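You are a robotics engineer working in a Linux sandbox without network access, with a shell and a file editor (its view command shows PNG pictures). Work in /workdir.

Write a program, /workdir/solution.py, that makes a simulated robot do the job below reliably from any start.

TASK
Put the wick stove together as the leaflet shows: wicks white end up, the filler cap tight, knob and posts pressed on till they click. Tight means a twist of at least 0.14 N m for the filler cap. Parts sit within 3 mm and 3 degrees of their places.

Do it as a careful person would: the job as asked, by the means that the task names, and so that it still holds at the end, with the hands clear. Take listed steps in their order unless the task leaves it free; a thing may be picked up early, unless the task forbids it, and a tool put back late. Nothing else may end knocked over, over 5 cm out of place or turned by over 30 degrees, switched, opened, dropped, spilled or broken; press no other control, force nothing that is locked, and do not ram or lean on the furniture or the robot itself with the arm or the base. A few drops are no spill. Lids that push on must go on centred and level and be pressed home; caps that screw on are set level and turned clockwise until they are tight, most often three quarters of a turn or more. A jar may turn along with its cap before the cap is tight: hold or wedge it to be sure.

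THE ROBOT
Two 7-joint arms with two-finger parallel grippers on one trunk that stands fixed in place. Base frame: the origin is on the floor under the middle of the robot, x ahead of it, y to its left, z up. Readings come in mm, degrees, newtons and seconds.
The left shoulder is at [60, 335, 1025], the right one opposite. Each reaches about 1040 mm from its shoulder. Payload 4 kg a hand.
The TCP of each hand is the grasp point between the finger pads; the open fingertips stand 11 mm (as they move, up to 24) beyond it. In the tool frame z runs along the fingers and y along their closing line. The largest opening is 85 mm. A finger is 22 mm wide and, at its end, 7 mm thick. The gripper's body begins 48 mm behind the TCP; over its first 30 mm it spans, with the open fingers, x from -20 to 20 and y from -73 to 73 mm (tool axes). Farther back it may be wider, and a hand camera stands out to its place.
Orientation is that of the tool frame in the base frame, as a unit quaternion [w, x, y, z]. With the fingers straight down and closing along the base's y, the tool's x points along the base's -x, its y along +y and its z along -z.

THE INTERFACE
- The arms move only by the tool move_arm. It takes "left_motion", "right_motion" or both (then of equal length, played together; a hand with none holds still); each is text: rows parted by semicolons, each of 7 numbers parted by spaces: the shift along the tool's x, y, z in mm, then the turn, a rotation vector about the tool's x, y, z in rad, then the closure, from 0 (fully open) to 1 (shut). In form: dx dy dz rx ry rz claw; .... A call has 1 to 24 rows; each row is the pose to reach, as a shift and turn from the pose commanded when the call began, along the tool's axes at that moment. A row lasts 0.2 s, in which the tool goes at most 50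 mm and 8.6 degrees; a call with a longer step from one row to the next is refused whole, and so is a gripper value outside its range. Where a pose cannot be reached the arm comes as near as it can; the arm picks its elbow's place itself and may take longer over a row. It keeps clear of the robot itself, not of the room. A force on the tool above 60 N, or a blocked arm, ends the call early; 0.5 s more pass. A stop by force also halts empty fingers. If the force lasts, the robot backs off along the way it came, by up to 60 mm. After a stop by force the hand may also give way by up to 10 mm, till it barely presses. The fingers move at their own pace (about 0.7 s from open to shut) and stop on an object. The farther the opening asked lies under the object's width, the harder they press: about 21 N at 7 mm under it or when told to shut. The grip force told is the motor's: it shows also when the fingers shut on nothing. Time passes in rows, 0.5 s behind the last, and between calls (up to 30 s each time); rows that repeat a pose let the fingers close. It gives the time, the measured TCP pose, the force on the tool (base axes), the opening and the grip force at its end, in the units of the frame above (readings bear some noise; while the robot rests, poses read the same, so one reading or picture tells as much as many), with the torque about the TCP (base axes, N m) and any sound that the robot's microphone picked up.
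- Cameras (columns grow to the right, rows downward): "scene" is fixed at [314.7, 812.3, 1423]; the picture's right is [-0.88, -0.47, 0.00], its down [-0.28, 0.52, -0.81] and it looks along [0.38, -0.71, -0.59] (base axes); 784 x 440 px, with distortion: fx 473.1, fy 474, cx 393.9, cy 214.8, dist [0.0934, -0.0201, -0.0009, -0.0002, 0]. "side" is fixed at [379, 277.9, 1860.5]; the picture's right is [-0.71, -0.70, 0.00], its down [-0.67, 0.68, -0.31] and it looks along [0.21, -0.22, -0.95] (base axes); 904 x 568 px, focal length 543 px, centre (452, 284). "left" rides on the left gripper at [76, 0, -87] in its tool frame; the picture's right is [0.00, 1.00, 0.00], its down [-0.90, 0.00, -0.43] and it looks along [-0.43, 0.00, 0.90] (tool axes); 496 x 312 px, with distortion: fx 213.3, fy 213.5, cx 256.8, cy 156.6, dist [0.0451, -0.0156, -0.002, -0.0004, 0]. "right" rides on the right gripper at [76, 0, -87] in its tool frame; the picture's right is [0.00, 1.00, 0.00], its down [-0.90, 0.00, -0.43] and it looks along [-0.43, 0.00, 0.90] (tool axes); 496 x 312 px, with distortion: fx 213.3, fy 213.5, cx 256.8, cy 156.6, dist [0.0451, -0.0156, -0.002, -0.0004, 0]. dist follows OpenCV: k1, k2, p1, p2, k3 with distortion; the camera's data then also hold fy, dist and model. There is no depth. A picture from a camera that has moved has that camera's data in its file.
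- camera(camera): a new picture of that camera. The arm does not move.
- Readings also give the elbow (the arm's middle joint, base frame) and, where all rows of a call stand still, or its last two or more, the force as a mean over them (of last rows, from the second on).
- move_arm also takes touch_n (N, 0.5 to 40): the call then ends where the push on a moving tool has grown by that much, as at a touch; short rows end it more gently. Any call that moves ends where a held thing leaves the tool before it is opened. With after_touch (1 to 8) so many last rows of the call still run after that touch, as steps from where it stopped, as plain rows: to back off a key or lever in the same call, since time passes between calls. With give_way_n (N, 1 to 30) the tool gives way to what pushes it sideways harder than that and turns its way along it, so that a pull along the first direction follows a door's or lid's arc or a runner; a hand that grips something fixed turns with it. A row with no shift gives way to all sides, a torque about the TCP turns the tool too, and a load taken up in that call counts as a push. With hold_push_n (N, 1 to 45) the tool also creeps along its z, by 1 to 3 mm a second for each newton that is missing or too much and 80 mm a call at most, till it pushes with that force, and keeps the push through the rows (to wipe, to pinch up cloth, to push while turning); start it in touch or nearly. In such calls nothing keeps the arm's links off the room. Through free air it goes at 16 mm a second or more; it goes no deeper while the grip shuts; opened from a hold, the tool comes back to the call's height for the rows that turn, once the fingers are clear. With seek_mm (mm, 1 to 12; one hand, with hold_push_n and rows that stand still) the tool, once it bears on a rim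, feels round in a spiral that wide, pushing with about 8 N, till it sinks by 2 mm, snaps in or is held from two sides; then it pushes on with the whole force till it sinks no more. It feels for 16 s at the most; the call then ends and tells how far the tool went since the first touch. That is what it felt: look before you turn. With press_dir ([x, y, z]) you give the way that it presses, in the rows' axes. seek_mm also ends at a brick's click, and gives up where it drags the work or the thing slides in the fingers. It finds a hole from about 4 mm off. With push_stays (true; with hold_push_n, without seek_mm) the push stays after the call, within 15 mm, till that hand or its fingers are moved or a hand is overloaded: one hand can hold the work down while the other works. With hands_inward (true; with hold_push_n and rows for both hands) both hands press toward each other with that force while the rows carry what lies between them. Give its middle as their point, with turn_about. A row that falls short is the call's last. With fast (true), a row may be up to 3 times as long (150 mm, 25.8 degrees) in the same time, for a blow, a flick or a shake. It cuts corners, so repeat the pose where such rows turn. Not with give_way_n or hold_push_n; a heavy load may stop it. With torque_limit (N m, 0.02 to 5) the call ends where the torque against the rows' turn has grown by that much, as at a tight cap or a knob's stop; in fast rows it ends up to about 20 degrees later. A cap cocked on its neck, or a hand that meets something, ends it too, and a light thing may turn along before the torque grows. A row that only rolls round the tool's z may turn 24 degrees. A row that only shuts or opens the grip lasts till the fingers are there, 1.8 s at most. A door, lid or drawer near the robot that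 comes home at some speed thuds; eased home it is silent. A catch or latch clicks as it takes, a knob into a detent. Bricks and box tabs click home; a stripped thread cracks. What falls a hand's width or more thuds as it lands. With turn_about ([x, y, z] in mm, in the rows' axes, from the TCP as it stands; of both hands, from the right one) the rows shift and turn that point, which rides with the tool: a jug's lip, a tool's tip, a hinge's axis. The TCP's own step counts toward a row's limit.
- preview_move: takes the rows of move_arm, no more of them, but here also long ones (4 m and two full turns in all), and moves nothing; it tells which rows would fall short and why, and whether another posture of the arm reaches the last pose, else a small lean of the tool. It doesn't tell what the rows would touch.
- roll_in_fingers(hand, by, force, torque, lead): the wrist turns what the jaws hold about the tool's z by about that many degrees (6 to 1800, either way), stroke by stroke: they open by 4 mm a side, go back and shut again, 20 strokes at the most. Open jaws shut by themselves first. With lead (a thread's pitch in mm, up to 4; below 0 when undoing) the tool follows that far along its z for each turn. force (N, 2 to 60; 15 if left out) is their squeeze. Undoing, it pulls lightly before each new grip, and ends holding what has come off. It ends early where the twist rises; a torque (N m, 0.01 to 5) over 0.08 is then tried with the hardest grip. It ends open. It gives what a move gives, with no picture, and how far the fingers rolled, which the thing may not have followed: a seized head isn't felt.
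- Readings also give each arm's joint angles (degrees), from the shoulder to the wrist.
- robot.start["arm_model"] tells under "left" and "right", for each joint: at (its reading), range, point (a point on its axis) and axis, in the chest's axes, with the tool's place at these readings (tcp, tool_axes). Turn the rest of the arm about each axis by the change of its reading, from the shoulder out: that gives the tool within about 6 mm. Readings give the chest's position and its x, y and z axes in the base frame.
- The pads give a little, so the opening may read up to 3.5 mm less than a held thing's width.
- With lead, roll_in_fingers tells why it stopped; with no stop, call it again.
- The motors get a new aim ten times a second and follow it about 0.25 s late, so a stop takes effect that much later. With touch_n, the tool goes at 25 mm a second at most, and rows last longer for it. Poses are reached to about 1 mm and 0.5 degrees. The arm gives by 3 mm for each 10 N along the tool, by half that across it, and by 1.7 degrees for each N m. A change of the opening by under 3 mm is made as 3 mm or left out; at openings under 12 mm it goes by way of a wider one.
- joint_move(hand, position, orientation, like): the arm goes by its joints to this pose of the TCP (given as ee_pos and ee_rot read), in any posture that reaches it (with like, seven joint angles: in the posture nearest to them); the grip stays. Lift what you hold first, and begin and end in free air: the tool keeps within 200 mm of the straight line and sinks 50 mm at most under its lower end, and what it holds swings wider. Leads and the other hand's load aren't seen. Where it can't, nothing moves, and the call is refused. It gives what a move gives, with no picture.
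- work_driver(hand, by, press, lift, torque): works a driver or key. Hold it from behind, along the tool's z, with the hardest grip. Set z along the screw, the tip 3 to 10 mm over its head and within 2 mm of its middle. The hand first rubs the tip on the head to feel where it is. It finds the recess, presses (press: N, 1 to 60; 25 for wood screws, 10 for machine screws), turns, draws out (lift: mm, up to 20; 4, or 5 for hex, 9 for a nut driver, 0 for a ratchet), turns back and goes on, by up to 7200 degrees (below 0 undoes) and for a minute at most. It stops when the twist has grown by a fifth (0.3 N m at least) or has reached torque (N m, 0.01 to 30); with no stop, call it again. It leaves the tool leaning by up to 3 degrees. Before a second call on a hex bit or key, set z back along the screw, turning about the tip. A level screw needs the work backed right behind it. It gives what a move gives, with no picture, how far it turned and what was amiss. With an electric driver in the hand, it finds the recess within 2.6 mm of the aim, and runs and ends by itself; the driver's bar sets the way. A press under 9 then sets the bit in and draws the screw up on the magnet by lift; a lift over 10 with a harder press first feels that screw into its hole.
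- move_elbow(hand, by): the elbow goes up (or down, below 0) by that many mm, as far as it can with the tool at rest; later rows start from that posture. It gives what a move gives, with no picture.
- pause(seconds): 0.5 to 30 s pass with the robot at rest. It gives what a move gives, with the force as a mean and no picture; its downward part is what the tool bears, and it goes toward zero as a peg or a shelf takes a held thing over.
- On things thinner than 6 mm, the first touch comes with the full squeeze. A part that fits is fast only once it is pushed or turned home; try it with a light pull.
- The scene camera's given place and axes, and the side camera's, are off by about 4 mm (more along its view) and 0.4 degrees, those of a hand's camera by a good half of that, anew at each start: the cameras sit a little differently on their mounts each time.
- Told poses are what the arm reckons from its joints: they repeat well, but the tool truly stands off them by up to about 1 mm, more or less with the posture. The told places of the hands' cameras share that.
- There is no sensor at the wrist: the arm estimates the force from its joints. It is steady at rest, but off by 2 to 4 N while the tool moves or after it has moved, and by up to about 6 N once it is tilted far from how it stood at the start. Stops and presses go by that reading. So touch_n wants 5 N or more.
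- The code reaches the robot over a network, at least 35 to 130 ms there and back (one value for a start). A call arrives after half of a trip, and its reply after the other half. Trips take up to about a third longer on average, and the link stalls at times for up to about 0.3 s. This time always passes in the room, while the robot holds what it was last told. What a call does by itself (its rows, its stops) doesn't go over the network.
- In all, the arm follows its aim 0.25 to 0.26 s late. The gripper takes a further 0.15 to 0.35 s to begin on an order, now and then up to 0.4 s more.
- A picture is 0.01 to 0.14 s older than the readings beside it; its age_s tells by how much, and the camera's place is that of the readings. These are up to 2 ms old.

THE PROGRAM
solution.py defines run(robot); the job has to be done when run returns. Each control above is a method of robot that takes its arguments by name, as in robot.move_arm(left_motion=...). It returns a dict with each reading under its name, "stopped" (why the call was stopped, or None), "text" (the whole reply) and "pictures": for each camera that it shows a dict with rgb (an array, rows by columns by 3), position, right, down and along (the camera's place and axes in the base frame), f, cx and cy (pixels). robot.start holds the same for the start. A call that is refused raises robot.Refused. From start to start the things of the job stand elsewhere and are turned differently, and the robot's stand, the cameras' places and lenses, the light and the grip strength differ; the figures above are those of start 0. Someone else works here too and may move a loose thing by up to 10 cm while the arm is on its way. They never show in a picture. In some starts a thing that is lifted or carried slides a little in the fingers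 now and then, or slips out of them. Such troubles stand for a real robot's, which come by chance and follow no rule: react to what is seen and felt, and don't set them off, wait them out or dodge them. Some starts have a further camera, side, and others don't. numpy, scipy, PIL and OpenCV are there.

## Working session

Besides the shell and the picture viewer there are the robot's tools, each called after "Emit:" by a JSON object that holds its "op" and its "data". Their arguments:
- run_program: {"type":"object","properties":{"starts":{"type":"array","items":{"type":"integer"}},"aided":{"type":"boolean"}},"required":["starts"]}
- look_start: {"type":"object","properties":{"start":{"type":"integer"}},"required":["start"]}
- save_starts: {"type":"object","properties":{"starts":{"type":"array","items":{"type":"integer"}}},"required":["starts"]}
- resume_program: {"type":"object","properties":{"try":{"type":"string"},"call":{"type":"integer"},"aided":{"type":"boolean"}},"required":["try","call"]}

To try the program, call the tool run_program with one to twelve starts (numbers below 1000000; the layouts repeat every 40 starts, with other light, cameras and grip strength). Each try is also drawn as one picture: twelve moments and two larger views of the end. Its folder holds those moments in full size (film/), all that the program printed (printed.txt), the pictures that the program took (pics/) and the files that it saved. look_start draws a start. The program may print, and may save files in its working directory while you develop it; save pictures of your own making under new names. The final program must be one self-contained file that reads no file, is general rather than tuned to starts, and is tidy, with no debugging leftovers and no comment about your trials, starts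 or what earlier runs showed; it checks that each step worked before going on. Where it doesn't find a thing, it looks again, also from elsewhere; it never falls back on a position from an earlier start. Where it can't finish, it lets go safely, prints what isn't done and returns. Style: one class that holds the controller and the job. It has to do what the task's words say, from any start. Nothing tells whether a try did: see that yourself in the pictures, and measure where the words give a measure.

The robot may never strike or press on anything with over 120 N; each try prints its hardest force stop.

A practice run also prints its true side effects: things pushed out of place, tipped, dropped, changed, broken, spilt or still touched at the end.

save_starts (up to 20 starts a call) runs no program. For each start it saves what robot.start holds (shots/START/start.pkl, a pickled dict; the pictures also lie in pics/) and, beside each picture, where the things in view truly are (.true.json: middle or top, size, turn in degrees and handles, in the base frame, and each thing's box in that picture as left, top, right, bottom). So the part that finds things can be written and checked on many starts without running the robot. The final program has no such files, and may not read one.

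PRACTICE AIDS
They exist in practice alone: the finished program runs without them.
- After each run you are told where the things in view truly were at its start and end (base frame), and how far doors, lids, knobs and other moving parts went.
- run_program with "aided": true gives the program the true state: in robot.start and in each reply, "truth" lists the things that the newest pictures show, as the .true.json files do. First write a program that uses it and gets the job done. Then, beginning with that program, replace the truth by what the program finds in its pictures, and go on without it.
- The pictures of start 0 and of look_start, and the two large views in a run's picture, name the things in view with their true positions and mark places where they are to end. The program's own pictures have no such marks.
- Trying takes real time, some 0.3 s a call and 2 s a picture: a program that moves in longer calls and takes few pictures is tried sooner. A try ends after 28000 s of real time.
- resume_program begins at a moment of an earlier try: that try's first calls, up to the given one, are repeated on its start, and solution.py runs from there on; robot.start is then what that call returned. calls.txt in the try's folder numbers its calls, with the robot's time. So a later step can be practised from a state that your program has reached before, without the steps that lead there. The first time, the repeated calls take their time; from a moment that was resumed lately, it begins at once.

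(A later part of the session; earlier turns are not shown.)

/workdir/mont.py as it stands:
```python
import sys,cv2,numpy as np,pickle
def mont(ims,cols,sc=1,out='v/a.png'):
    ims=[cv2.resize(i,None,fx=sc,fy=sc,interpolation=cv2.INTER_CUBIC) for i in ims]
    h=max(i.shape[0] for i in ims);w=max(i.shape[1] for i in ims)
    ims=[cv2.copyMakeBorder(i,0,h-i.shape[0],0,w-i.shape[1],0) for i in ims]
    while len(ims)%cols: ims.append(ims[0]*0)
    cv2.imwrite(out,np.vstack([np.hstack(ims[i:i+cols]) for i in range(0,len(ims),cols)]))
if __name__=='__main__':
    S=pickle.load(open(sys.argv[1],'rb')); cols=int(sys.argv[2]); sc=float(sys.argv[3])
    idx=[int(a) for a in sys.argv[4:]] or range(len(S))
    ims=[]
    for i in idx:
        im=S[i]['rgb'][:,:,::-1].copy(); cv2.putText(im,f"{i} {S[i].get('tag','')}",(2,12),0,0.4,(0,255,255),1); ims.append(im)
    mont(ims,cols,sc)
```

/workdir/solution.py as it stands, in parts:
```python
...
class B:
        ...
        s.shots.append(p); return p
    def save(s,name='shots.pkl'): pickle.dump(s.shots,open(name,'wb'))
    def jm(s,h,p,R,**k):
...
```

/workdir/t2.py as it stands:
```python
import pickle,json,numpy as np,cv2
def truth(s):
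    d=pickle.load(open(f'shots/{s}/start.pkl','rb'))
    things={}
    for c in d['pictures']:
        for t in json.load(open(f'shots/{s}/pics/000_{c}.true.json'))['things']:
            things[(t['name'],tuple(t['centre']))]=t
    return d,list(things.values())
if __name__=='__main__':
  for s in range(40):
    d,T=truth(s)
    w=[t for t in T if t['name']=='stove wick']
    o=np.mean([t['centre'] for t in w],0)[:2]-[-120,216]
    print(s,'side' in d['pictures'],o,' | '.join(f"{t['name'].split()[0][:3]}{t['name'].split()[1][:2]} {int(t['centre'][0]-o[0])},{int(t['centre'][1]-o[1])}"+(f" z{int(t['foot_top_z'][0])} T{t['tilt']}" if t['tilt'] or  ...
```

View /workdir/start0/pics/000_scene.png

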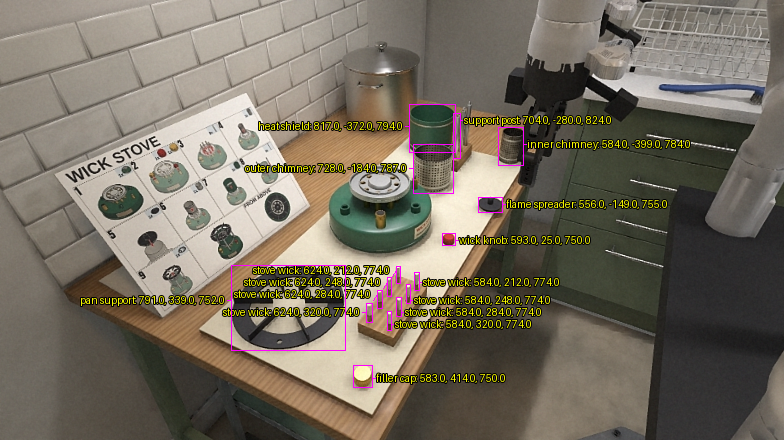

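```bash
cd /workdir; python3 -c "
import pickle
for s in (0,10,17):
    S=pickle.load(open(f'cal{s}.pkl','rb')); print(s,[(i,v['cam'][0],v['tag']) for i,v in enumerate(S)])
d=pickle.load(open('shots/17/start.pkl','rb'))
print(d.keys()); print(d['arm_model'])
print({k:(v if k!='rgb' else v.shape) for k,v in d['pictures']['left'].items()})
import json; print(json.load(open('shots/17/pics/000_side.true.json'))['things'][:3])
"; python3 mont.py cal17.pkl 3 1 0 1 3 9 10 12
```

```text
0 [(0, 'l', 'st'), (1, 'l', 'st'), (2, 'l', 'st'), (3, 'l', 'st'), (4, 'l', 'st'), (5, 'l', 'leaf'), (6, 'l', 'leaf')]
10 [(0, 'l', 'st'), (1, 'l', 'st'), (2, 'l', 'st'), (3, 'l', 'st'), (4, 'l', 'spindle'), (5, 'l', 'spindle'), (6, 'l', 'neck'), (7, 'l', 'neck'), (8, 'l', 'wicks'), (9, 'l', 'wicks'), (10, 'l', 'pan'), (11, 'l', 'pan'), (12, 'l', 'cap'), (13, 'l', 'cap'), (14, 'l', 'leaf'), (15, 'l', 'leaf'), (16, 'r', 'inner'), (17, 'r', 'inner'), (18, 'r', 'posts'), (19, 'r', 'posts'), (20, 'r', 'spreader'), (21, 'r', 'shield'), (22, 'r', 'outer'), (23, 'r', 'knob')]
17 [(0, 'l', 'st 0 25'), (1, 'l', 'st 0 45'), (2, 'l', 'st 0 10'), (3, 'l', 'st 45 35'), (4, 'l', 'st 90 25'), (5, 'l', 'st 90 10'), (6, 'l', 'st 135 20'), (7, 'l', 'st 180 25'), (8, 'l', 'st 180 10'), (9, 'l', 'st 180 0'), (10, 'l', 'st 180 0'), (11, 'l', 'st 225 20'), (12, 'l', 'st 270 25'), (13, 'l', 'st 270 10'), (14, 'r', 'st 0 25'), (15, 'r', 'st 0 45'), (16, 'r', 'st 0 10'), (17, 'r', 'st 45 35'), (18, 'r', 'st 90 25'), (19, 'r', 'st 90 10'), (20, 'r', 'st 135 20'), (21, 'r', 'st 180 25'), (22, 'r', 'st 180 10'), (23, 'r', 'st 180 0'), (24, 'r', 'st 180 0'), (25, 'r', 'st 225 20'), (26, 'r', 'st 270 25'), (27, 'r', 'st 270 10'), (28, 'l', 'claw 0'), (29, 'l', 'claw 0.3'), (30, 'l', 'claw 0.6'), (31, 'l', 'claw 0.8'), (32,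 'l', 'claw 0.9'), (33, 'l', 'claw 1'), (34, 'r', 'hand'), (35, 'r', 'hand 0.6'), (36, 'r', 'hand 0.85'), (37, 'r', 'hand 1'), (38, 'r', 'hand 1'), (39, 'r', 'hand 0.85'), (40, 'r', 'hand 0.6'), (41, 'r', 'hand 0')]
dict_keys(['stopped', 'text', 't', 'left_ee_pos', 'left_ee_rot', 'left_contact_force', 'left_moment', 'left_grip_width', 'left_finger_force', 'left_joint angles', 'left_elbow', 'right_ee_pos', 'right_ee_rot', 'right_contact_force', 'right_moment', 'right_grip_width', 'right_finger_force', 'right_joint angles', 'right_elbow', 'chest position', 'chest axes', 'pictures', 'arm_model'])
{'left': {'at': [-10.1, 10.24, -34.75, 88.75, 5.73, 82.98, 154.99], 'range': [[-175.0, 175.0], [-126.0, 126.0], [-175.0, 175.0], [2.0, 145.0], [-175.0, 175.0], [-117.0, 117.0], [-175.0, 175.0]], 'point': [[60.0, 330.0, -128.4], [59.1, 335.3, 0.0], [94.8, 348.1, 207.0], [129.0, 348.9, 414.7], [313.9, 255.9, 389.4], [409.1, 211.3, 376.2], [408.5, 211.0, 208.7]], 'axis': [[0.0, 0.0, -1.0], [-0.1753, 0.9845, 0.0], [0.1751, 0.0312, 0.9841], [0.4082, 0.9072, -0.1014], [0.8996, -0.4187, -0.1245], [0.4217, 0.9067, -0.0023], [-0.003, -0.0011, -1.0]], 'slides': [False, False, False, False, False, False, False], 'tcp': [408.1, 210.8, 66.7], 'tool_axes': [[-1.0, -0.0012, 0.003], [-0.0012, 1.0, -0.0011], [-0.003, -0.0011, -1.0]]}, 'right': {'at': [35.49, 8.38, -1.2, 79.78, 0.24, 91.99, 143.21], 'range': [[-175.0, 175.0], [-126.0, 126.0], [-175.0, 175.0], [2.0, 145.0], [-175.0, 175.0], [-117.0, 117.0], [-175.0, 175.0]], 'point': [[60.0, -330.0, -128.4], [63.1, -334.4, 0.0], [91.8, -321.8, 208.1], [112.9, -298.9, 416.3], [276.2, -169.4, 423.0], [361.1, -106.0, 426.4], [360.7, -106.3, 259.0]], 'axis': [[0.0, 0.0, 1.0], [-0.5805, 0.8143, 0.0], [-0.1186, -0.0846, -0.9893], [-0.5972, 0.8021, 0.003],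 [-0.8017, -0.5968, -0.0322], [-0.5971, 0.8022, -0.0011], [0.0013, 0.0024, 1.0]], 'slides': [False, False, False, False, False, False, False], 'tcp': [360.5, -106.6, 116.9], 'tool_axes': [[-1.0, 0.0023, 0.0013], [0.0023, 1.0, -0.0024], [-0.0013, -0.0024, -1.0]]}}
{'position': array([ 332.6,  210.8, 1179.5]), 'right': array([-6.0e-04,  1.0e+00, -2.1e-03]), 'down': array([0.9036, 0.0015, 0.4285]), 'along': array([ 0.4285, -0.0016, -0.9036]), 'f': 213.3, 'cx': 256.8, 'cy': 156.6, 'fy': 213.5, 'dist': array([ 0.0451, -0.0156, -0.002 , -0.0004,  0.    ]), 'model': 'radial', 'age_s': 0.077, 'rgb': (312, 496, 3)}
[{'name': 'stove wick', 'centre': [384.0, 270.0, 774.0], 'size': [8.0, 8.0, 64.0], 'yaw': -90.0, 'tilt': 0, 'foot_top_z': [742.0, 806.0], 'box': [329, 246, 336, 258]}, {'name': 'stove wick', 'centre': [384.0, 234.0, 774.0], 'size': [8.0, 8.0, 64.0], 'yaw': -90.0, 'tilt': 0, 'foot_top_z': [742.0, 806.0], 'box': [341, 258, 348, 270]}, {'name': 'stove wick', 'centre': [384.0, 198.0, 774.0], 'size': [8.0, 8.0, 64.0], 'yaw': -90.0, 'tilt': 0, 'foot_top_z': [742.0, 806.0], 'box': [354, 271, 361, 282]}]
```

View /workdir/v/a.png

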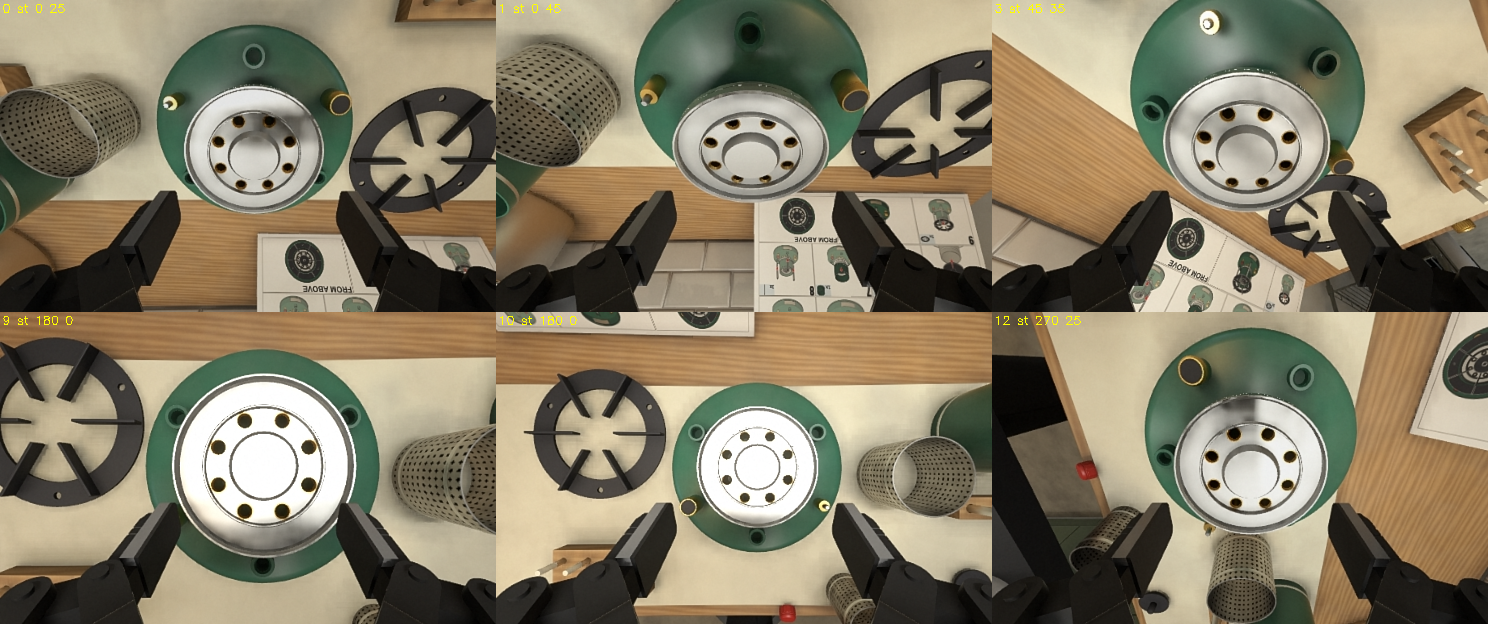

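```bash
cd /workdir; python3 t2.py | cut -c1-260 | sed 's/ True//'
```

```text
0 [724.  50.] innch -140,-449 | outch 4,-234 | heash 93,-422 | flasp -168,-199 | pansu 67,289 | filca -141,364 | wickn -131,-25 | suppo -20,-330
1 [574.   0.] innch -128,-44 | outch 47,-219 | heash 75,-398 | flasp -82,-446 | pansu 94,243 | filca -170,408 | wickn -118,52 | suppo -20,-330
2 [524. 150.] innch -90,-481 z729 T14 | outch 135,-215 | heash 95,-365 | flasp -20,-219 | pansu 119,284 | filca -64,424 z729 T27 | wickn -107,44 | suppo -20,-330
3 [624.   0.] innch -56,-479 z727 T14 | outch 154,-278 | heash 78,-435 | flasp -137,-68 | pansu 83,331 | filca -100,363 | wickn -123,23 | suppo -20,-330
4 [574.  50.] innch -7,-245 | outch 208,-226 z730 T9 | heash 95,-365 | flasp -171,-88 | pansu 69,282 | filca -157,346 | wickn -142,-26 | suppo -20,-330
5 [574. 150.] innch -58,-198 | outch 134,-226 | heash 95,-365 | flasp -150,-328 | pansu 72,338 | filca -129,317 | wickn -147,-460 z725 T86 | suppo -20,-330
6 [624. 100.] innch -80,-213 | outch 195,-210 z728 T12 | heash 77,-425 | flasp -156,-383 | pansu 69,331 | filca -185,418 z727 T28 | wickn 4,-169 | suppo -20,-330
7 [674. 150.] innch -51,-241 | outch 110,-220 | heash 78,-372 | flasp -178,-88 | pansu 91,250 | filca -91,424 z730 T27 | wickn -60,-460 z729 T39 | suppo -20,-330
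8 [574. -50.] innch -82,-323 | outch 73,-218 | heash 95,-365 | flasp -107,-418 | pansu 90,294 | filca -172,420 z726 T35 | wickn -132,99 | suppo -20,-330
9 [624. 150.] innch -52,-241 | outch 205,-209 z729 T10 | heash 95,-365 | flasp -147,-347 | pansu 42,319 | filca -197,444 z730 T180 | wickn -198,-233 z727 T40 | suppo -20,-330
10 [524.   0.] innch -74,-434 | outch 133,-214 | heash 71,-422 | flasp -93,-292 | pansu 91,261 | filca -81,391 | wickn 34,-224 | suppo -20,-330
11 [674.   0.] innch -162,-189 | outch 110,-220 | heash 95,-365 | flasp -128,-470 z725 T17 | pansu 116,291 | filca -146,432 z730 T0 | wickn -177,-376 | suppo -20,-330
12 [674. 150.] innch -176,-70 | outch 171,-240 | heash 78,-479 z729 T8 | flasp -92,-397 | pansu 84,327 | filca -160,405 | wickn -157,51 | suppo -20,-330
13 [624.  50.] innch -169,-299 | outch -4,-225 | heash 187,-254 z727 T10 | flasp -119,-459 z723 T27 | pansu 78,282 | filca -178,396 | wickn -111,49 | suppo -20,-330
14 [574.   0.] innch -112,-223 | outch 75,-204 | heash 82,-383 | flasp -169,-387 | pansu 73,283 | filca -171,372 | wickn -197,-299 z727 T39 | suppo -20,-330
15 [624. 100.] innch -140,-140 | outch 110,-220 | heash -142,-448 z727 T8 | flasp 11,-249 | pansu 117,314 | filca -86,334 | wickn -57,-295 | suppo -20,-330
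16 [624.  50.] innch -180,-99 | outch -18,-225 | heash 95,-365 | flasp -173,-324 | pansu 84,287 | filca -113,392 | wickn -183,-236 | suppo -20,-330
17 [524.   0.] innch -160,-162 | outch 28,-233 | heash 95,-365 | flasp -150,-359 | pansu 94,232 | filca -73,423 z728 T29 | wickn -196,-70 z729 T39 | suppo -20,-330
18 [524.   0.] innch -145,-53 | outch 208,-217 z728 T9 | heash 95,-365 | flasp -127,-418 | pansu 55,255 | filca -112,408 | wickn -181,-239 | suppo -20,-330
19 [674. -50.] innch 169,-220 | outch 44,-232 | heash 95,-365 | flasp -164,-196 | pansu 79,250 | filca -147,345 | wickn -65,-186 | suppo -20,-330
20 [624. 100.] innch -158,-198 | outch 142,-224 | heash 95,-365 | flasp -179,-374 | pansu 45,263 | filca -148,393 | wickn -96,-417 | suppo -20,-330
21 [574.  50.] innch -144,-8 | outch 126,-223 | heash 83,-471 z729 T9 | flasp -52,-214 | pansu 72,315 | filca -143,390 | wickn -132,-216 | suppo -20,-330
22 [574.   0.] innch -131,-16 | outch 110,-220 | heash 87,-355 | flasp -80,-411 | pansu 85,231 | filca -152,425 z730 T0 | wickn -1,-468 z725 T86 | suppo -20,-330
23 [674. 150.] innch -151,-141 | outch 128,-224 | heash 95,-365 | flasp -67,-216 | pansu 86,223 | filca -93,326 | wickn -198,-396 z728 T32 | suppo -20,-330
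24 [574. 100.] innch -44,-233 | outch 89,-237 | heash 89,-465 z728 T10 | flasp -131,-437 | pansu 63,339 | filca -159,340 | wickn -142,-315 | suppo -20,-330
25 [574.   0.] innch -178,-71 | outch 128,-280 | heash 78,-461 z728 T11 | flasp -95,-202 | pansu 107,305 | filca -158,379 | wickn 28,-263 | suppo -20,-330
26 [574.  50.] innch -151,-336 | outch 110,-220 | heash 95,-365 | flasp -171,-123 | pansu 55,255 | filca -140,397 | wickn -42,-256 | suppo -20,-330
27 [674.   0.] innch -104,-518 z718 T90 | outch 110,-220 | heash 78,-402 | flasp -148,-233 | pansu 70,290 | filca -172,378 | wickn -131,120 | suppo -20,-330
28 [524. 100.] innch -64,-203 | outch 79,-208 | heash 73,-420 | flasp -97,-326 | pansu 55,316 | filca -145,353 | wickn -63,-461 z727 T37 | suppo -20,-330
29 [574.   0.] innch -93,-424 | outch 110,-220 | heash 95,-365 | flasp -7,-229 | pansu 76,298 | filca -106,433 z730 T0 | wickn -112,-72 | suppo -20,-330
30 [624.   0.] innch -93,-438 | outch 55,-227 | heash 95,-365 | flasp -138,-170 | pansu 53,232 | filca -108,426 z730 T0 | wickn -196,-320 z729 T38 | suppo -20,-330
31 [574. 100.] innch -75,-186 | outch 110,-220 | heash 95,-365 | flasp -95,-395 | pansu 60,239 | filca -131,425 z727 T26 | wickn -70,-273 | suppo -20,-330
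32 [674. 100.] innch -135,30 | outch 110,-259 | heash 77,-433 | flasp -24,-215 | pansu 30,226 | filca -84,407 | wickn -107,-355 | suppo -20,-330
33 [624. -50.] innch -139,-80 | outch 154,-225 | heash 87,-385 | flasp -96,-463 z726 T22 | pansu 64,305 | filca -125,420 z728 T33 | wickn -128,-22 | suppo -20,-330
34 [574. 150.] innch -74,-243 | outch 34,-232 | heash 69,-374 | flasp -124,-400 | pansu 75,281 | filca -115,422 z729 T31 | wickn -134,98 | suppo -20,-330
35 [624. 150.] innch -154,-281 | outch 110,-220 | heash 95,-365 | flasp -100,-385 | pansu 67,302 | filca -107,370 | wickn -51,-213 | suppo -20,-330
36 [674. 150.] innch -34,-210 | outch 110,-220 | heash 95,-365 | flasp -124,-297 | pansu 109,316 | filca -167,404 | wickn -130,-123 | suppo -20,-330
37 [524. -50.] innch -170,44 | outch 163,-211 | heash 95,-365 | flasp -140,-85 | pansu 55,255 | filca -80,422 z727 T29 | wickn 25,-269 | suppo -20,-330
38 [574. 150.] innch -41,-276 | outch 112,-204 | heash 95,-365 | flasp -150,-407 | pansu 108,241 | filca -204,440 z730 T180 | wickn -53,-195 | suppo -20,-330
39 [624.   0.] innch -179,-8 | outch 166,-279 | heash 86,-466 z728 T10 | flasp -179,-416 | pansu 57,303 | filca -151,424 z728 T27 | wickn -131,-264 | suppo -20,-330
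```

```bash
cd /workdir; cat > base2.py <<'EOF'
import numpy as np, cv2, pickle, time
from scipy.spatial.transform import Rotation as Rot
def q2R(q): return Rot.from_quat([q[1],q[2],q[3],q[0]]).as_matrix()
def rv(v): return Rot.from_rotvec(v).as_matrix()
DOWN=np.diag([-1.,1,-1])
def down(yaw=0,pitch=0):
    return rv([0,0,np.radians(yaw)])@rv([0,-np.radians(pitch),0])@DOWN
def tip(w): return 10.7-44+np.sqrt(57.49**2-(w/2-5.7)**2)
class B:
    def __init__(s,robot):
        s.r=robot; s.last=robot.start; s.claw={'left':0,'right':0}; s.shots=[]
    def pose(s,h): return np.array(s.last[h+'_ee_pos'],float),q2R(s.last[h+'_ee_rot'])
    def rep(s,h,tag):
        L=s.last; extra=[l for l in L['text'].split('\n') if not any(l.startswith(k) for k in('t:','left_','right_','chest','left j','right j'))]
        print(tag,h[0],'t',L['t'],L[h+'_ee_pos'],'F',L[h+'_contact_force'],'M',L[h+'_moment'],'w',L[h+'_grip_width'],L[h+'_finger_force'],'J7',L[h+'_joint angles'][6],L['stopped'],extra)
    def go(s,h,p=None,R=None,w=None,step=45,hold=0,dz=0,tag=None,**kw):
        p0,R0=s.pose(h); p=(p0 if p is None else np.array(p,float))+[0,0,dz]; R=R0 if R is None else R
        if w is not None: s.claw[h]=1-w/85
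        om=Rot.from_matrix(R0.T@R).as_rotvec(); d=R0.T@(p-p0)
        n=int(max(1,np.ceil(np.linalg.norm(d)/step),np.ceil(np.linalg.norm(om)/np.radians(8))))
        if n+hold>24:
            s.go(h,(p+p0)/2,R0@rv(om/2),step=step,**kw); return s.go(h,p,R,step=step,hold=hold,tag=tag,**kw)
        rows=';'.join(' '.join(f'{v:.5f}' for v in [*(d*min(i,n)/n),*(om*min(i,n)/n),s.claw[h]]) for i in range(1,n+1+hold))
        s.last=s.r.move_arm(**{h+'_motion':rows},**kw)
        if tag or s.last['stopped']: s.rep(h,tag)
        return s.last
    def fine(s,h,p,R):
        s.go(h,p,R,hold=1); s.go(h,p,R,hold=1)
    def shot(s,c,tag='',show=None):
        r=s.r.camera(camera=c); p=dict(r['pictures'][c]); p['tag']=tag; p['cam']=c
        if c in s.claw: p['pose']=s.pose(c); p['width']=s.last[c+'_grip_width']
        p['truth']=r.get('truth'); s.shots.append(p)
        if show: print('   TRUE',[(t['centre'],t['foot_top_z'],t['tilt'],t['yaw']) for t in things(r) if t['name']==show and t['centre'][2]>795])
        return p
    def save(s,name='shots.pkl'): pickle.dump(s.shots,open(name,'wb'))
def things(r):
    t=r.get('truth') or []
    return t['things'] if isinstance(t,dict) else t
EOF
cat base2.py > solution.py; cat >> solution.py <<'EOF'
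def run(robot):
    b=B(robot); T=things(robot.start); print([t['name'] for t in T])
    at=lambda n:[np.array(t['centre'][:2]) for t in T if t['name']==n]
    S=np.array([613.5,-20.5]); Z=742
    b.go('right',[380,-380,1100],down(-90)); 
    b.go('left',[400,380,1050],down(120))
    # cap
    h='left'; R=down(120); c=at('filler cap')[0]
    b.fine(h,[*c,830],R); b.shot(h,'cap above'); b.go(h,w=50,hold=3)
    b.go(h,[*c,Z+3+tip(30)],R,step=20); b.go(h,w=20,hold=2,tag='grip'); b.go(h,dz=200,tag='lift'); b.shot(h,'cap held','filler cap')
    n=S+[-48,83]; R=down(160)
    b.go(h,[*n,960],R); b.fine(h,[*n,Z+95.4+3+tip(30)+8],R); b.shot(h,'cap over','filler cap')
    b.go(h,dz=-30,step=3,touch_n=5,tag='touch'); b.shot(h,'cap on','filler cap')
    b.go(h,hold=3,hold_push_n=6,tag='push'); b.shot(h,'cap on','filler cap')
    for k in range(7):
        p,_=b.pose(h)
        b.go(h,R=down(80),torque_limit=0.2,hold_push_n=4,tag='turn'); b.shot(h,'cap turn','filler cap')
        print(np.degrees(np.arctan2(-b.pose(h)[1][1,0],-b.pose(h)[1][0,0])))
        if b.last['stopped']: break
        b.go(h,w=38,hold=2); b.go(h,[*n,b.pose(h)[0][2]],R=down(160),tag='back'); b.go(h,w=20,hold=2,tag='grip')
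    b.go(h,w=40,hold=2); b.go(h,dz=120)
    # knob
    b.go('left',[400,380,1050],down(120))
    h='right'; R=down(-120); c=at('wick knob')[0]
    b.go(h,[*c,1000],R);b.fine(h,[*c,830],R); b.shot(h,'knob above'); b.go(h,w=46,hold=3)
    b.go(h,[*c,Z+3+tip(26)],R,step=20); b.go(h,w=0,hold=2,tag='grip'); b.go(h,dz=200,tag='lift'); b.shot(h,'knob held','wick knob')
    n=S+[-48,-83]
    b.go(h,[*n,960],R); b.fine(h,[*n,Z+96+3+tip(26)+8],R); b.shot(h,'knob over','wick knob')
    b.go(h,dz=-30,step=3,touch_n=5,tag='touch'); b.shot(h,'knob on','wick knob')
    for f in (8,14,20,26):
        b.go(h,hold=5,hold_push_n=f,tag=f'push {f}'); b.shot(h,'knob on','wick knob')
    b.go(h,w=40,hold=2); b.go(h,dz=120); b.go('right',[380,-380,1100],down(-90))
    # wicks
    h='left'; R=down(90); W=sorted(at('stove wick'),key=lambda w:(w[1],w[0]))
    for k in range(2):
        c=W[k]; b.go(h,[*c,960],R,w=22); b.fine(h,[*c,850],R); b.shot(h,'wick above')
        b.go(h,[*c,Z+44+tip(8)],R,step=20); b.go(h,w=0,hold=2,tag='grip'); b.go(h,dz=160,tag='lift'); b.shot(h,'wick held','stove wick')
        a=np.radians(22.5+45*k); n=S+38*np.array([np.cos(a),np.sin(a)])+[0,2*k]
        b.go(h,[*n,960],R); b.fine(h,[*n,Z+106+44+tip(8)+8],R); b.shot(h,'wick over','stove wick')
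        b.go(h,dz=-45,step=3,touch_n=5,tag='touch'); b.shot(h,'wick in','stove wick')
        b.go(h,w=20,hold=2); b.go(h,dz=80); b.shot(h,'wick left','stove wick')
    b.save()
EOF
```

```text
(no output)
```

Emit:
{"op": "run_program", "data": {"starts": [1], "aided": true}}

```text
start 1: the program ran to its end; ended at 114 s after 88 calls; force stops 0; side effects: none; picture: runs/007_start1/film.png
truly, at the start (base frame, mm): stove wick middle [434.0, 270.0, 774.0], turned -90.0 degrees; stove wick middle [434.0, 234.0, 774.0], turned -90.0 degrees; stove wick middle [434.0, 198.0, 774.0], turned -90.0 degrees; stove wick middle [434.0, 162.0, 774.0], turned -90.0 degrees; stove wick middle [474.0, 270.0, 774.0], turned -90.0 degrees; stove wick middle [474.0, 234.0, 774.0], turned -90.0 degrees; stove wick middle [474.0, 198.0, 774.0], turned -90.0 degrees; stove wick middle [474.0, 162.0, 774.0], turned -90.0 degrees; inner chimney middle [446.0, -44.0, 784.0], turned 94.0 degrees; outer chimney middle [621.0, -219.0, 787.0], turned 115.0 degrees; heat shield middle [649.0, -398.0, 794.0], turned 12.0 degrees; flame spreader middle [492.0, -446.0, 755.0], turned 140.0 degrees; pan support middle [668.0, 243.0, 752.0], turned 111.0 degrees; filler cap middle [404.0, 408.0, 750.0], turned -47.0 degrees; wick knob middle [456.0, 52.0, 750.0], turned -168.0 degrees; support post middle [554.0, -330.0, 824.0], turned -90.0 degrees
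truly, at the end (base frame, mm): stove wick middle [434.0, 270.0, 774.0], turned -90.0 degrees; stove wick middle [434.0, 234.0, 774.0], turned -90.0 degrees; stove wick middle [434.0, 198.0, 774.0], turned -90.0 degrees; stove wick middle [649.0, -6.0, 836.0], turned -103.0 degrees; stove wick middle [474.0, 270.0, 774.0], turned -90.0 degrees; stove wick middle [474.0, 234.0, 774.0], turned -90.0 degrees; stove wick middle [474.0, 198.0, 774.0], turned -90.0 degrees; stove wick middle [628.0, 15.0, 836.0], turned -79.0 degrees; inner chimney middle [446.0, -44.0, 784.0], turned 94.0 degrees; outer chimney middle [621.0, -219.0, 787.0], turned 115.0 degrees; heat shield middle [649.0, -398.0, 794.0], turned 12.0 degrees; flame spreader middle [492.0, -446.0, 755.0], turned 140.0 degrees; pan support middle [668.0, 243.0, 752.0], turned 111.0 degrees; filler cap middle [566.0, 63.0, 840.0], turned -94.0 degrees; wick knob middle [566.0, -103.0, 839.0], turned -168.0 degrees; support post middle [554.0, -330.0, 824.0], turned -90.0 degrees
t 60.7 [565.7, -103.2, 858.0] F [-0.5, -0.4, -0.1] M [0.08, -0.02, 0.1] w 26.0 27.9 J7 22.6 stopped in row 7 (right hand): the force on the tool changed by as much as was asked; the commanded pose now lies on the row's line, as far along as the tool got ["stopped in row 7 (right hand): the force on the tool changed by as much as was asked; the commanded pose now lies on the row's line, as far along as the tool got"]
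   TRUE [([566.0, -104.0, 840.0], [831.0, 848.0], 0, -168.0)]
push 8 r t 62.5 [566.1, -102.9, 857.8] F [-1.3, -0.9, 7.0] M [0.08, -0.03, 0.04] w 26.0 27.3 J7 22.5 None []
   TRUE [([566.0, -103.0, 840.0], [831.0, 848.0], 0, -168.0)]
push 14 r t 64.3 [566.1, -102.9, 857.7] F [-4.3, -1.4, 14.8] M [0.06, 0.06, 0.05] w 26.0 27.7 J7 22.6 None []
   TRUE [([566.0, -103.0, 840.0], [831.0, 848.0], 0, -168.0)]
push 20 r t 66.1 [565.8, -102.7, 856.0] F [-5.6, -2.8, 18.4] M [0.21, 0.1, 0.04] w 26.0 27.9 J7 22.6 None ['heard: snap']
   TRUE [([566.0, -103.0, 839.0], [830.0, 847.0], 0, -168.0)]
push 26 r t 67.9 [566.6, -101.6, 848.8] F [-5.9, -2.1, 20.8] M [0.12, -0.11, 0.09] w 25.6 27.7 J7 22.3 None []
   TRUE [([566.0, -103.0, 839.0], [830.0, 847.0], 0, -168.0)]
grip l t 82.3 [433.6, 161.9, 810.6] F [1.0, 1.1, 0.7] M [-0.14, -0.33, -0.12] w 8.0 28.2 J7 31.8 None []
lift l t 83.8 [432.4, 161.4, 970.5] F [-0.7, -0.1, -0.4] M [0.03, -0.33, -0.09] w 7.6 27.3 J7 44.0 None []
   TRUE [([432.0, 161.0, 934.0], [902.0, 966.0], 0, -105.0)]
   TRUE [([648.0, -6.0, 887.0], [855.0, 919.0], 0, -106.0)]
touch l t 92.0 [649.3, -5.3, 879.6] F [-0.7, 0.6, 0.4] M [-0.1, -0.2, -0.11] w 7.6 27.8 J7 48.6 None []
   TRUE [([649.0, -5.0, 842.0], [810.0, 874.0], 0, -106.0)]
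   TRUE [([649.0, -6.0, 836.0], [804.0, 868.0], 0, -103.0)]
grip l t 101.7 [474.5, 162.0, 810.6] F [-0.3, 0.4, 0.8] M [-0.09, -0.18, 0.0] w 8.0 27.8 J7 35.2 None []
lift l t 103.0 [473.1, 161.9, 970.8] F [-1.4, 0.8, -0.5] M [-0.04, -0.27, 0.01] w 8.0 28.2 J7 45.1 None []
   TRUE [([649.0, -6.0, 836.0], [804.0, 868.0], 0, -103.0), ([473.0, 162.0, 934.0], [902.0, 966.0], 0, -90.0)]
   TRUE [([649.0, -6.0, 836.0], [804.0, 868.0], 0, -103.0), ([628.0, 17.0, 888.0], [856.0, 920.0], 0, -90.0)]
touch l t 110.4 [628.7, 15.9, 880.3] F [-0.7, -2.9, 1.6] M [-0.05, -0.31, -0.07] w 8.0 27.3 J7 44.9 None []
   TRUE [([649.0, -6.0, 836.0], [804.0, 868.0], 0, -103.0), ([629.0, 16.0, 844.0], [812.0, 876.0], 1, -90.0)]
   TRUE [([649.0, -6.0, 836.0], [804.0, 868.0], 0, -103.0), ([628.0, 15.0, 836.0], [804.0, 868.0], 0, -79.0)]
```

```bash
cd /workdir; head -c 7000 runs/007_start1/printed.txt | cut -c1-230 | head -48; python3 mont.py runs/007_start1/shots.pkl 4 0.8 0 1 2 3 5 8 9 10 11 12 13 17 18 19 20 21
```

```text
['stove wick', 'stove wick', 'stove wick', 'stove wick', 'stove wick', 'stove wick', 'stove wick', 'stove wick', 'inner chimney', 'outer chimney', 'heat shield', 'flame spreader', 'pan support', 'filler cap', 'wick knob', 'support
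grip l t 14.2 [403.6, 408.7, 768.8] F [-0.8, 1.5, 0.7] M [0.03, -0.28, -0.01] w 29.2 22.8 J7 32.0 None []
lift l t 15.8 [403.0, 407.2, 968.7] F [-0.4, -0.6, -0.3] M [0.11, -0.14, -0.12] w 29.6 22.7 J7 55.2 None []
   TRUE [([403.0, 406.0, 947.0], [939.0, 955.0], 0, -46.0)]
   TRUE [([566.0, 62.0, 850.0], [842.0, 858.0], 0, -6.0)]
touch l t 22.0 [565.4, 63.0, 862.1] F [-0.1, 1.6, 1.3] M [0.06, -0.15, 0.06] w 29.6 22.4 J7 -26.0 stopped in row 5 (left hand): the force on the tool changed by as much as was asked; the commanded pose now lies on the row's line, 
   TRUE [([566.0, 63.0, 840.0], [832.0, 848.0], 0, -6.0)]
push l t 23.4 [565.4, 62.9, 862.1] F [-2.7, 4.5, 6.3] M [0.09, -0.06, 0.03] w 29.6 22.6 J7 -26.0 None []
   TRUE [([566.0, 63.0, 840.0], [832.0, 848.0], 0, -6.0)]
turn l t 26.1 [566.3, 63.9, 861.4] F [0.0, 4.0, 5.0] M [0.09, -0.33, -0.01] w 29.6 22.8 J7 45.0 None []
   TRUE [([566.0, 63.0, 840.0], [832.0, 848.0], 0, -85.0)]
80.50623872679166
back l t 30.7 [564.4, 60.4, 859.8] F [0.2, 1.5, -0.3] M [-0.13, -0.18, -0.06] w 38.4 0.0 J7 -24.4 None []
grip l t 32.3 [565.4, 63.0, 860.1] F [0.4, 3.6, 0.5] M [0.16, -0.06, -0.15] w 29.6 26.4 J7 -24.4 None []
turn l t 33.4 [565.4, 63.1, 860.1] F [-0.5, 0.3, 0.9] M [-0.01, -0.29, -0.09] w 29.6 26.4 J7 -16.4 stopped in row 3 (left hand): the torque grew by the amount asked; the commanded pose is now the measured one ['stopped in row 3 (l
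   TRUE [([566.0, 63.0, 840.0], [832.0, 848.0], 0, -95.0)]
150.81611551955635
grip r t 51.5 [455.6, 52.2, 768.8] F [0.0, -2.3, 0.7] M [0.32, -0.08, 0.05] w 26.0 27.9 J7 0.3 None []
lift r t 53.8 [455.6, 52.2, 967.9] F [-0.3, 0.5, 0.4] M [-0.03, -0.01, 0.01] w 26.0 27.6 J7 4.7 None []
   TRUE [([456.0, 52.0, 950.0], [941.0, 958.0], 0, -168.0)]
   TRUE [([566.0, -104.0, 855.0], [846.0, 863.0], 0, -168.0)]
touch r t 60.7 [565.7, -103.2, 858.0] F [-0.5, -0.4, -0.1] M [0.08, -0.02, 0.1] w 26.0 27.9 J7 22.6 stopped in row 7 (right hand): the force on the tool changed by as much as was asked; the commanded pose now lies on the row's lin
   TRUE [([566.0, -104.0, 840.0], [831.0, 848.0], 0, -168.0)]
push 8 r t 62.5 [566.1, -102.9, 857.8] F [-1.3, -0.9, 7.0] M [0.08, -0.03, 0.04] w 26.0 27.3 J7 22.5 None []
   TRUE [([566.0, -103.0, 840.0], [831.0, 848.0], 0, -168.0)]
push 14 r t 64.3 [566.1, -102.9, 857.7] F [-4.3, -1.4, 14.8] M [0.06, 0.06, 0.05] w 26.0 27.7 J7 22.6 None []
   TRUE [([566.0, -103.0, 840.0], [831.0, 848.0], 0, -168.0)]
push 20 r t 66.1 [565.8, -102.7, 856.0] F [-5.6, -2.8, 18.4] M [0.21, 0.1, 0.04] w 26.0 27.9 J7 22.6 None ['heard: snap']
   TRUE [([566.0, -103.0, 839.0], [830.0, 847.0], 0, -168.0)]
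push 26 r t 67.9 [566.6, -101.6, 848.8] F [-5.9, -2.1, 20.8] M [0.12, -0.11, 0.09] w 25.6 27.7 J7 22.3 None []
   TRUE [([566.0, -103.0, 839.0], [830.0, 847.0], 0, -168.0)]
grip l t 82.3 [433.6, 161.9, 810.6] F [1.0, 1.1, 0.7] M [-0.14, -0.33, -0.12] w 8.0 28.2 J7 31.8 None []
lift l t 83.8 [432.4, 161.4, 970.5] F [-0.7, -0.1, -0.4] M [0.03, -0.33, -0.09] w 7.6 27.3 J7 44.0 None []
   TRUE [([432.0, 161.0, 934.0], [902.0, 966.0], 0, -105.0)]
   TRUE [([648.0, -6.0, 887.0], [855.0, 919.0], 0, -106.0)]
touch l t 92.0 [649.3, -5.3, 879.6] F [-0.7, 0.6, 0.4] M [-0.1, -0.2, -0.11] w 7.6 27.8 J7 48.6 None []
   TRUE [([649.0, -5.0, 842.0], [810.0, 874.0], 0, -106.0)]
   TRUE [([649.0, -6.0, 836.0], [804.0, 868.0], 0, -103.0)]
grip l t 101.7 [474.5, 162.0, 810.6] F [-0.3, 0.4, 0.8] M [-0.09, -0.18, 0.0] w 8.0 27.8 J7 35.2 None []
lift l t 103.0 [473.1, 161.9, 970.8] F [-1.4, 0.8, -0.5] M [-0.04, -0.27, 0.01] w 8.0 28.2 J7 45.1 None []
   TRUE [([649.0, -6.0, 836.0], [804.0, 868.0], 0, -103.0), ([473.0, 162.0, 934.0], [902.0, 966.0], 0, -90.0)]
   TRUE [([649.0, -6.0, 836.0], [804.0, 868.0], 0, -103.0), ([628.0, 17.0, 888.0], [856.0, 920.0], 0, -90.0)]
touch l t 110.4 [628.7, 15.9, 880.3] F [-0.7, -2.9, 1.6] M [-0.05, -0.31, -0.07] w 8.0 27.3 J7 44.9 None []
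   TRUE [([649.0, -6.0, 836.0], [804.0, 868.0], 0, -103.0), ([629.0, 16.0, 844.0], [812.0, 876.0], 1, -90.0)]
   TRUE [([649.0, -6.0, 836.0], [804.0, 868.0], 0, -103.0), ([628.0, 15.0, 836.0], [804.0, 868.0], 0, -79.0)]
```

View /workdir/v/a.png

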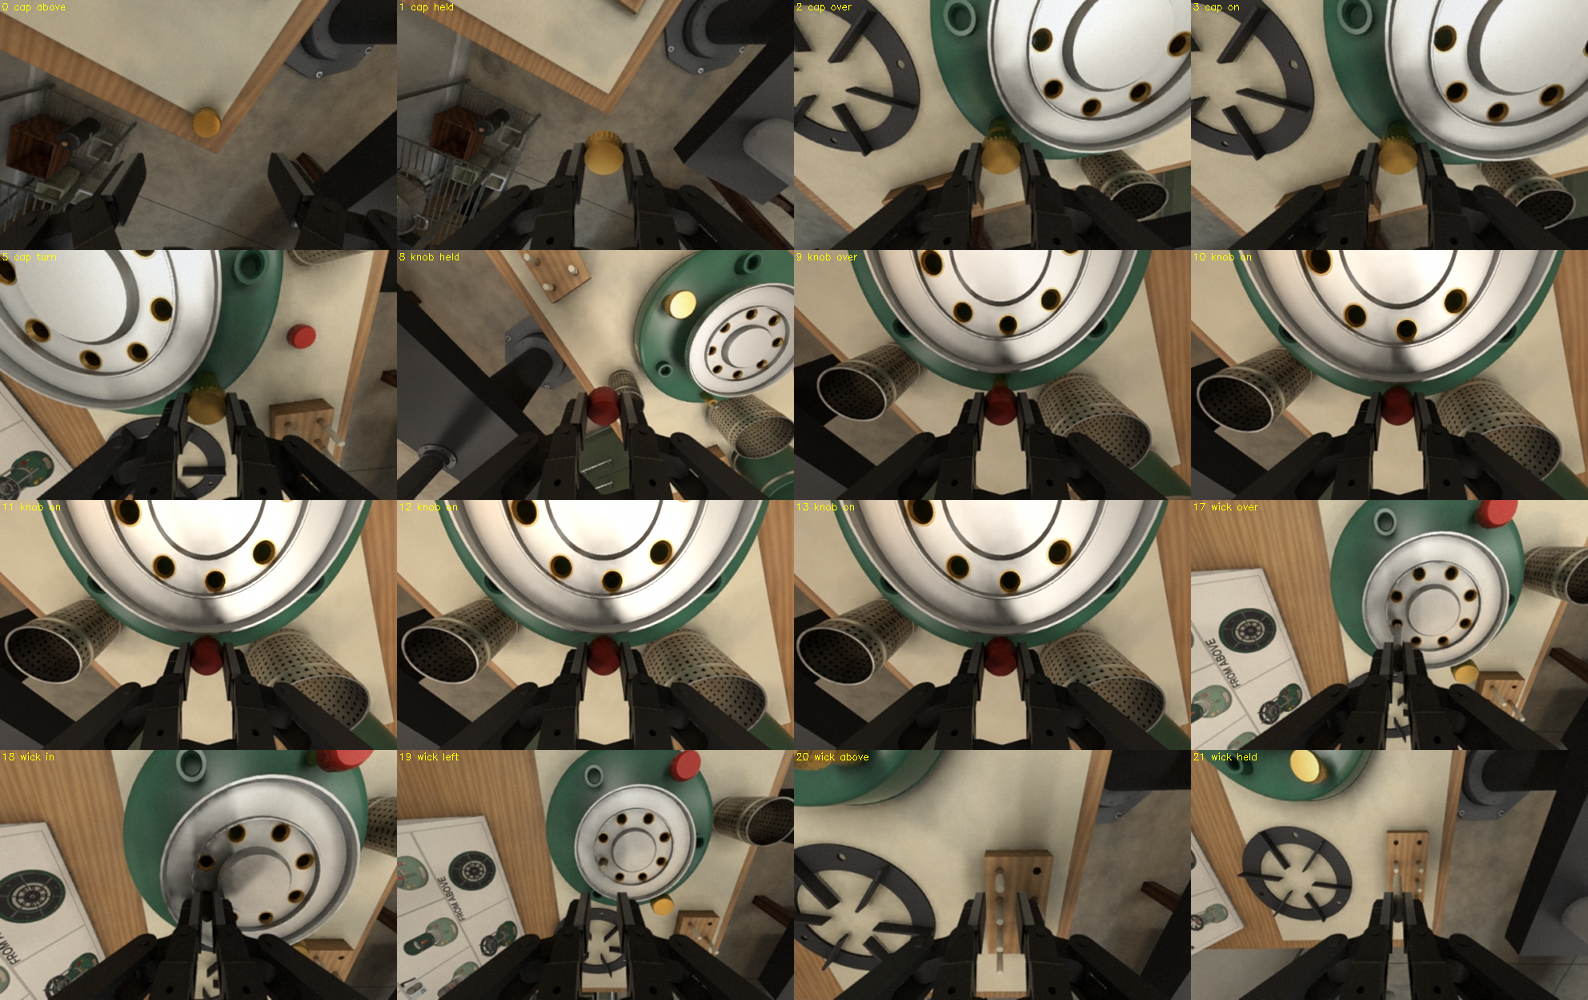

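```bash
cd /workdir; sed -i "s/L\['stopped'\],extra)/[e[:150] for e in extra])/" base2.py; cat base2.py > solution.py; cat >> solution.py <<'EOF'
def run(robot):
    b=B(robot); T=things(robot.start)
    at=lambda n:[np.array(t['centre'][:2]) for t in T if t['name']==n]
    S=np.array([613.5,-20.5]); Z=742
    b.go('right',[380,-380,1100],down(-90)); 
    b.go('left',[400,380,1050],down(120))
    yaw=lambda h:round(np.degrees(np.arctan2(-b.pose(h)[1][1,0],-b.pose(h)[1][0,0])),1)
    # cap
    h='left'; R=down(120); c=at('filler cap')[0]
    b.fine(h,[*c,830],R); b.go(h,w=50,hold=3)
    b.go(h,[*c,Z+3+tip(30)],R,step=20); b.go(h,w=0,hold=2,tag='grip'); b.go(h,dz=200,tag='lift')
    n=S+[-48,83]; R=down(160)
    b.go(h,[*n,960],R); b.fine(h,[*n,Z+95.4+3+tip(30)+8],R)
    b.go(h,dz=-30,step=3,touch_n=5,tag='touch'); b.shot(h,'cap on','filler cap')
    for k in range(9):
        for j in range(4):
            b.go(h,R=down(140-20*j),torque_limit=0.25,hold_push_n=5,tag='turn'); print(yaw(h))
            if b.last['stopped']: break
        b.shot(h,'cap turn','filler cap')
        b.go(h,w=38,hold=2); z=b.pose(h)[0][2]; b.go(h,[*n,z],R=down(160)); b.fine(h,[*n,z],down(160)); b.go(h,w=0,hold=2,tag='grip')
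        if k==3: break
    b.go(h,w=38,hold=2);b.go(h,R=down(120))
    b.last=robot.roll_in_fingers(hand=h,by=60,force=20,torque=0.2,lead=2); b.rep(h,'roll'); print(b.last['text'][-400:],yaw(h)); b.shot(h,'cap turn','filler cap')
    b.go(h,w=40,hold=2); b.go(h,dz=120)
    b.save()
EOF
```

```text
(no output)
```

Emit:
{"op": "run_program", "data": {"starts": [1], "aided": true}}

```text
start 1: the program ran to its end; ended at 81 s after 56 calls; force stops 0; side effects: none; picture: runs/008_start1/film.png
truly, at the start (base frame, mm): stove wick middle [434.0, 270.0, 774.0], turned -90.0 degrees; stove wick middle [434.0, 234.0, 774.0], turned -90.0 degrees; stove wick middle [434.0, 198.0, 774.0], turned -90.0 degrees; stove wick middle [434.0, 162.0, 774.0], turned -90.0 degrees; stove wick middle [474.0, 270.0, 774.0], turned -90.0 degrees; stove wick middle [474.0, 234.0, 774.0], turned -90.0 degrees; stove wick middle [474.0, 198.0, 774.0], turned -90.0 degrees; stove wick middle [474.0, 162.0, 774.0], turned -90.0 degrees; inner chimney middle [446.0, -44.0, 784.0], turned 94.0 degrees; outer chimney middle [621.0, -219.0, 787.0], turned 115.0 degrees; heat shield middle [649.0, -398.0, 794.0], turned 12.0 degrees; flame spreader middle [492.0, -446.0, 755.0], turned 140.0 degrees; pan support middle [668.0, 243.0, 752.0], turned 111.0 degrees; filler cap middle [404.0, 408.0, 750.0], turned -47.0 degrees; wick knob middle [456.0, 52.0, 750.0], turned -168.0 degrees; support post middle [554.0, -330.0, 824.0], turned -90.0 degrees
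truly, at the end (base frame, mm): stove wick middle [434.0, 270.0, 774.0], turned -90.0 degrees; stove wick middle [434.0, 234.0, 774.0], turned -90.0 degrees; stove wick middle [434.0, 198.0, 774.0], turned -90.0 degrees; stove wick middle [434.0, 162.0, 774.0], turned -90.0 degrees; stove wick middle [474.0, 270.0, 774.0], turned -90.0 degrees; stove wick middle [474.0, 234.0, 774.0], turned -90.0 degrees; stove wick middle [474.0, 198.0, 774.0], turned -90.0 degrees; stove wick middle [474.0, 162.0, 774.0], turned -90.0 degrees; inner chimney middle [446.0, -44.0, 784.0], turned 94.0 degrees; outer chimney middle [621.0, -219.0, 787.0], turned 115.0 degrees; heat shield middle [649.0, -398.0, 794.0], turned 12.0 degrees; flame spreader middle [492.0, -446.0, 755.0], turned 140.0 degrees; pan support middle [668.0, 243.0, 752.0], turned 111.0 degrees; filler cap middle [566.0, 63.0, 838.0], turned 34.0 degrees; wick knob middle [456.0, 52.0, 750.0], turned -168.0 degrees; support post middle [554.0, -330.0, 824.0], turned -90.0 degrees
140.4
   TRUE [([566.0, 63.0, 840.0], [832.0, 848.0], 0, -27.0)]
grip l t 29.9 [565.6, 63.0, 858.8] F [-0.3, 2.7, 2.1] M [0.06, -0.03, -0.13] w 29.6 27.4 J7 -25.2 []
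turn l t 31.0 [565.6, 63.2, 858.6] F [-0.5, 5.8, 5.3] M [0.01, -0.08, -0.11] w 29.6 27.6 J7 -8.0 []
140.1
turn l t 32.2 [566.0, 63.4, 858.5] F [-1.1, 4.7, 5.4] M [0.26, -0.47, 0.0] w 29.6 27.8 J7 10.2 []
119.9
turn l t 33.3 [566.1, 63.5, 858.3] F [0.4, 4.7, 6.0] M [0.1, -0.28, -0.12] w 29.6 27.7 J7 27.6 []
100.1
turn l t 34.5 [566.4, 63.5, 857.9] F [2.8, 3.1, 3.4] M [0.11, -0.39, -0.12] w 29.6 28.0 J7 45.9 []
80.0
   TRUE [([566.0, 63.0, 840.0], [832.0, 848.0], 0, -107.0)]
grip l t 42.5 [565.3, 63.0, 858.4] F [1.9, 2.9, 0.6] M [0.06, -0.13, -0.13] w 30.0 27.9 J7 -24.4 []
turn l t 44.0 [565.6, 63.4, 858.1] F [-0.9, 4.6, 4.6] M [0.12, -0.29, -0.09] w 30.0 27.9 J7 -6.8 []
140.4
turn l t 45.2 [565.9, 63.3, 858.0] F [0.0, 4.9, 5.4] M [0.13, -0.42, 0.03] w 30.0 27.5 J7 11.2 []
120.0
turn l t 46.4 [566.2, 63.5, 857.9] F [0.7, 4.4, 4.8] M [0.16, -0.55, 0.04] w 30.0 27.6 J7 28.9 []
100.1
turn l t 47.5 [566.4, 63.4, 857.7] F [2.3, 3.1, 4.8] M [0.32, -0.22, -0.02] w 30.0 28.0 J7 47.0 []
79.9
   TRUE [([566.0, 63.0, 839.0], [831.0, 847.0], 0, 173.0)]
grip l t 55.7 [565.5, 62.9, 857.7] F [0.1, 1.1, -0.1] M [-0.01, -0.11, 0.0] w 29.2 27.9 J7 -22.6 []
turn l t 56.9 [565.7, 63.1, 857.6] F [-4.0, 2.8, 6.0] M [0.06, -0.13, -0.12] w 29.2 28.0 J7 -5.6 []
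140.2
turn l t 58.0 [565.8, 63.4, 857.4] F [-0.1, 3.1, 3.5] M [0.16, -0.05, -0.21] w 29.2 27.9 J7 12.2 []
119.9
turn l t 59.6 [566.1, 63.4, 857.2] F [-2.0, 5.0, 5.5] M [-0.39, -0.45, -0.15] w 29.2 27.7 J7 29.7 []
100.0
turn l t 60.8 [566.3, 63.4, 857.4] F [-1.1, 3.6, 5.6] M [0.16, -0.08, 0.02] w 29.2 28.0 J7 47.6 []
80.1
   TRUE [([566.0, 63.0, 839.0], [831.0, 847.0], 0, 94.0)]
grip l t 68.8 [565.5, 63.0, 857.7] F [0.0, 0.8, 0.9] M [0.06, -0.13, -0.13] w 29.6 27.4 J7 -21.6 []
roll l t 78.5 [563.8, 65.5, 856.1] F [-6.7, 5.0, 1.7] M [0.1, -0.21, -0.15] w 44.0 0.1 J7 69.5 ['fingers rolled: 60.0', 'strokes: 1']
ght_contact_force: [-1.8, 0.0, -0.3]
right_mean force: [-1.9, 0.04, -0.19]
right_moment: [-0.07, -0.29, 0.0]
right_grip_width: 85.2
right_finger_force: 0.0
right_joint angles: [-29.8, 2.2, -21.4, 94.5, 0.7, 83.4, 98.3]
right_elbow: [69.1, -342.0, 1445.1]
chest position: [-0.1, 0.0, 1024.6]
chest axes: [[1.0, 0.0, 0.0002], [0.0, 1.0, -0.0001], [-0.0002, 0.0001, 1.0]]
fingers rolled: 60.0
strokes: 1 59.7
   TRUE [([566.0, 63.0, 838.0], [830.0, 846.0], 0, 34.0)]
```

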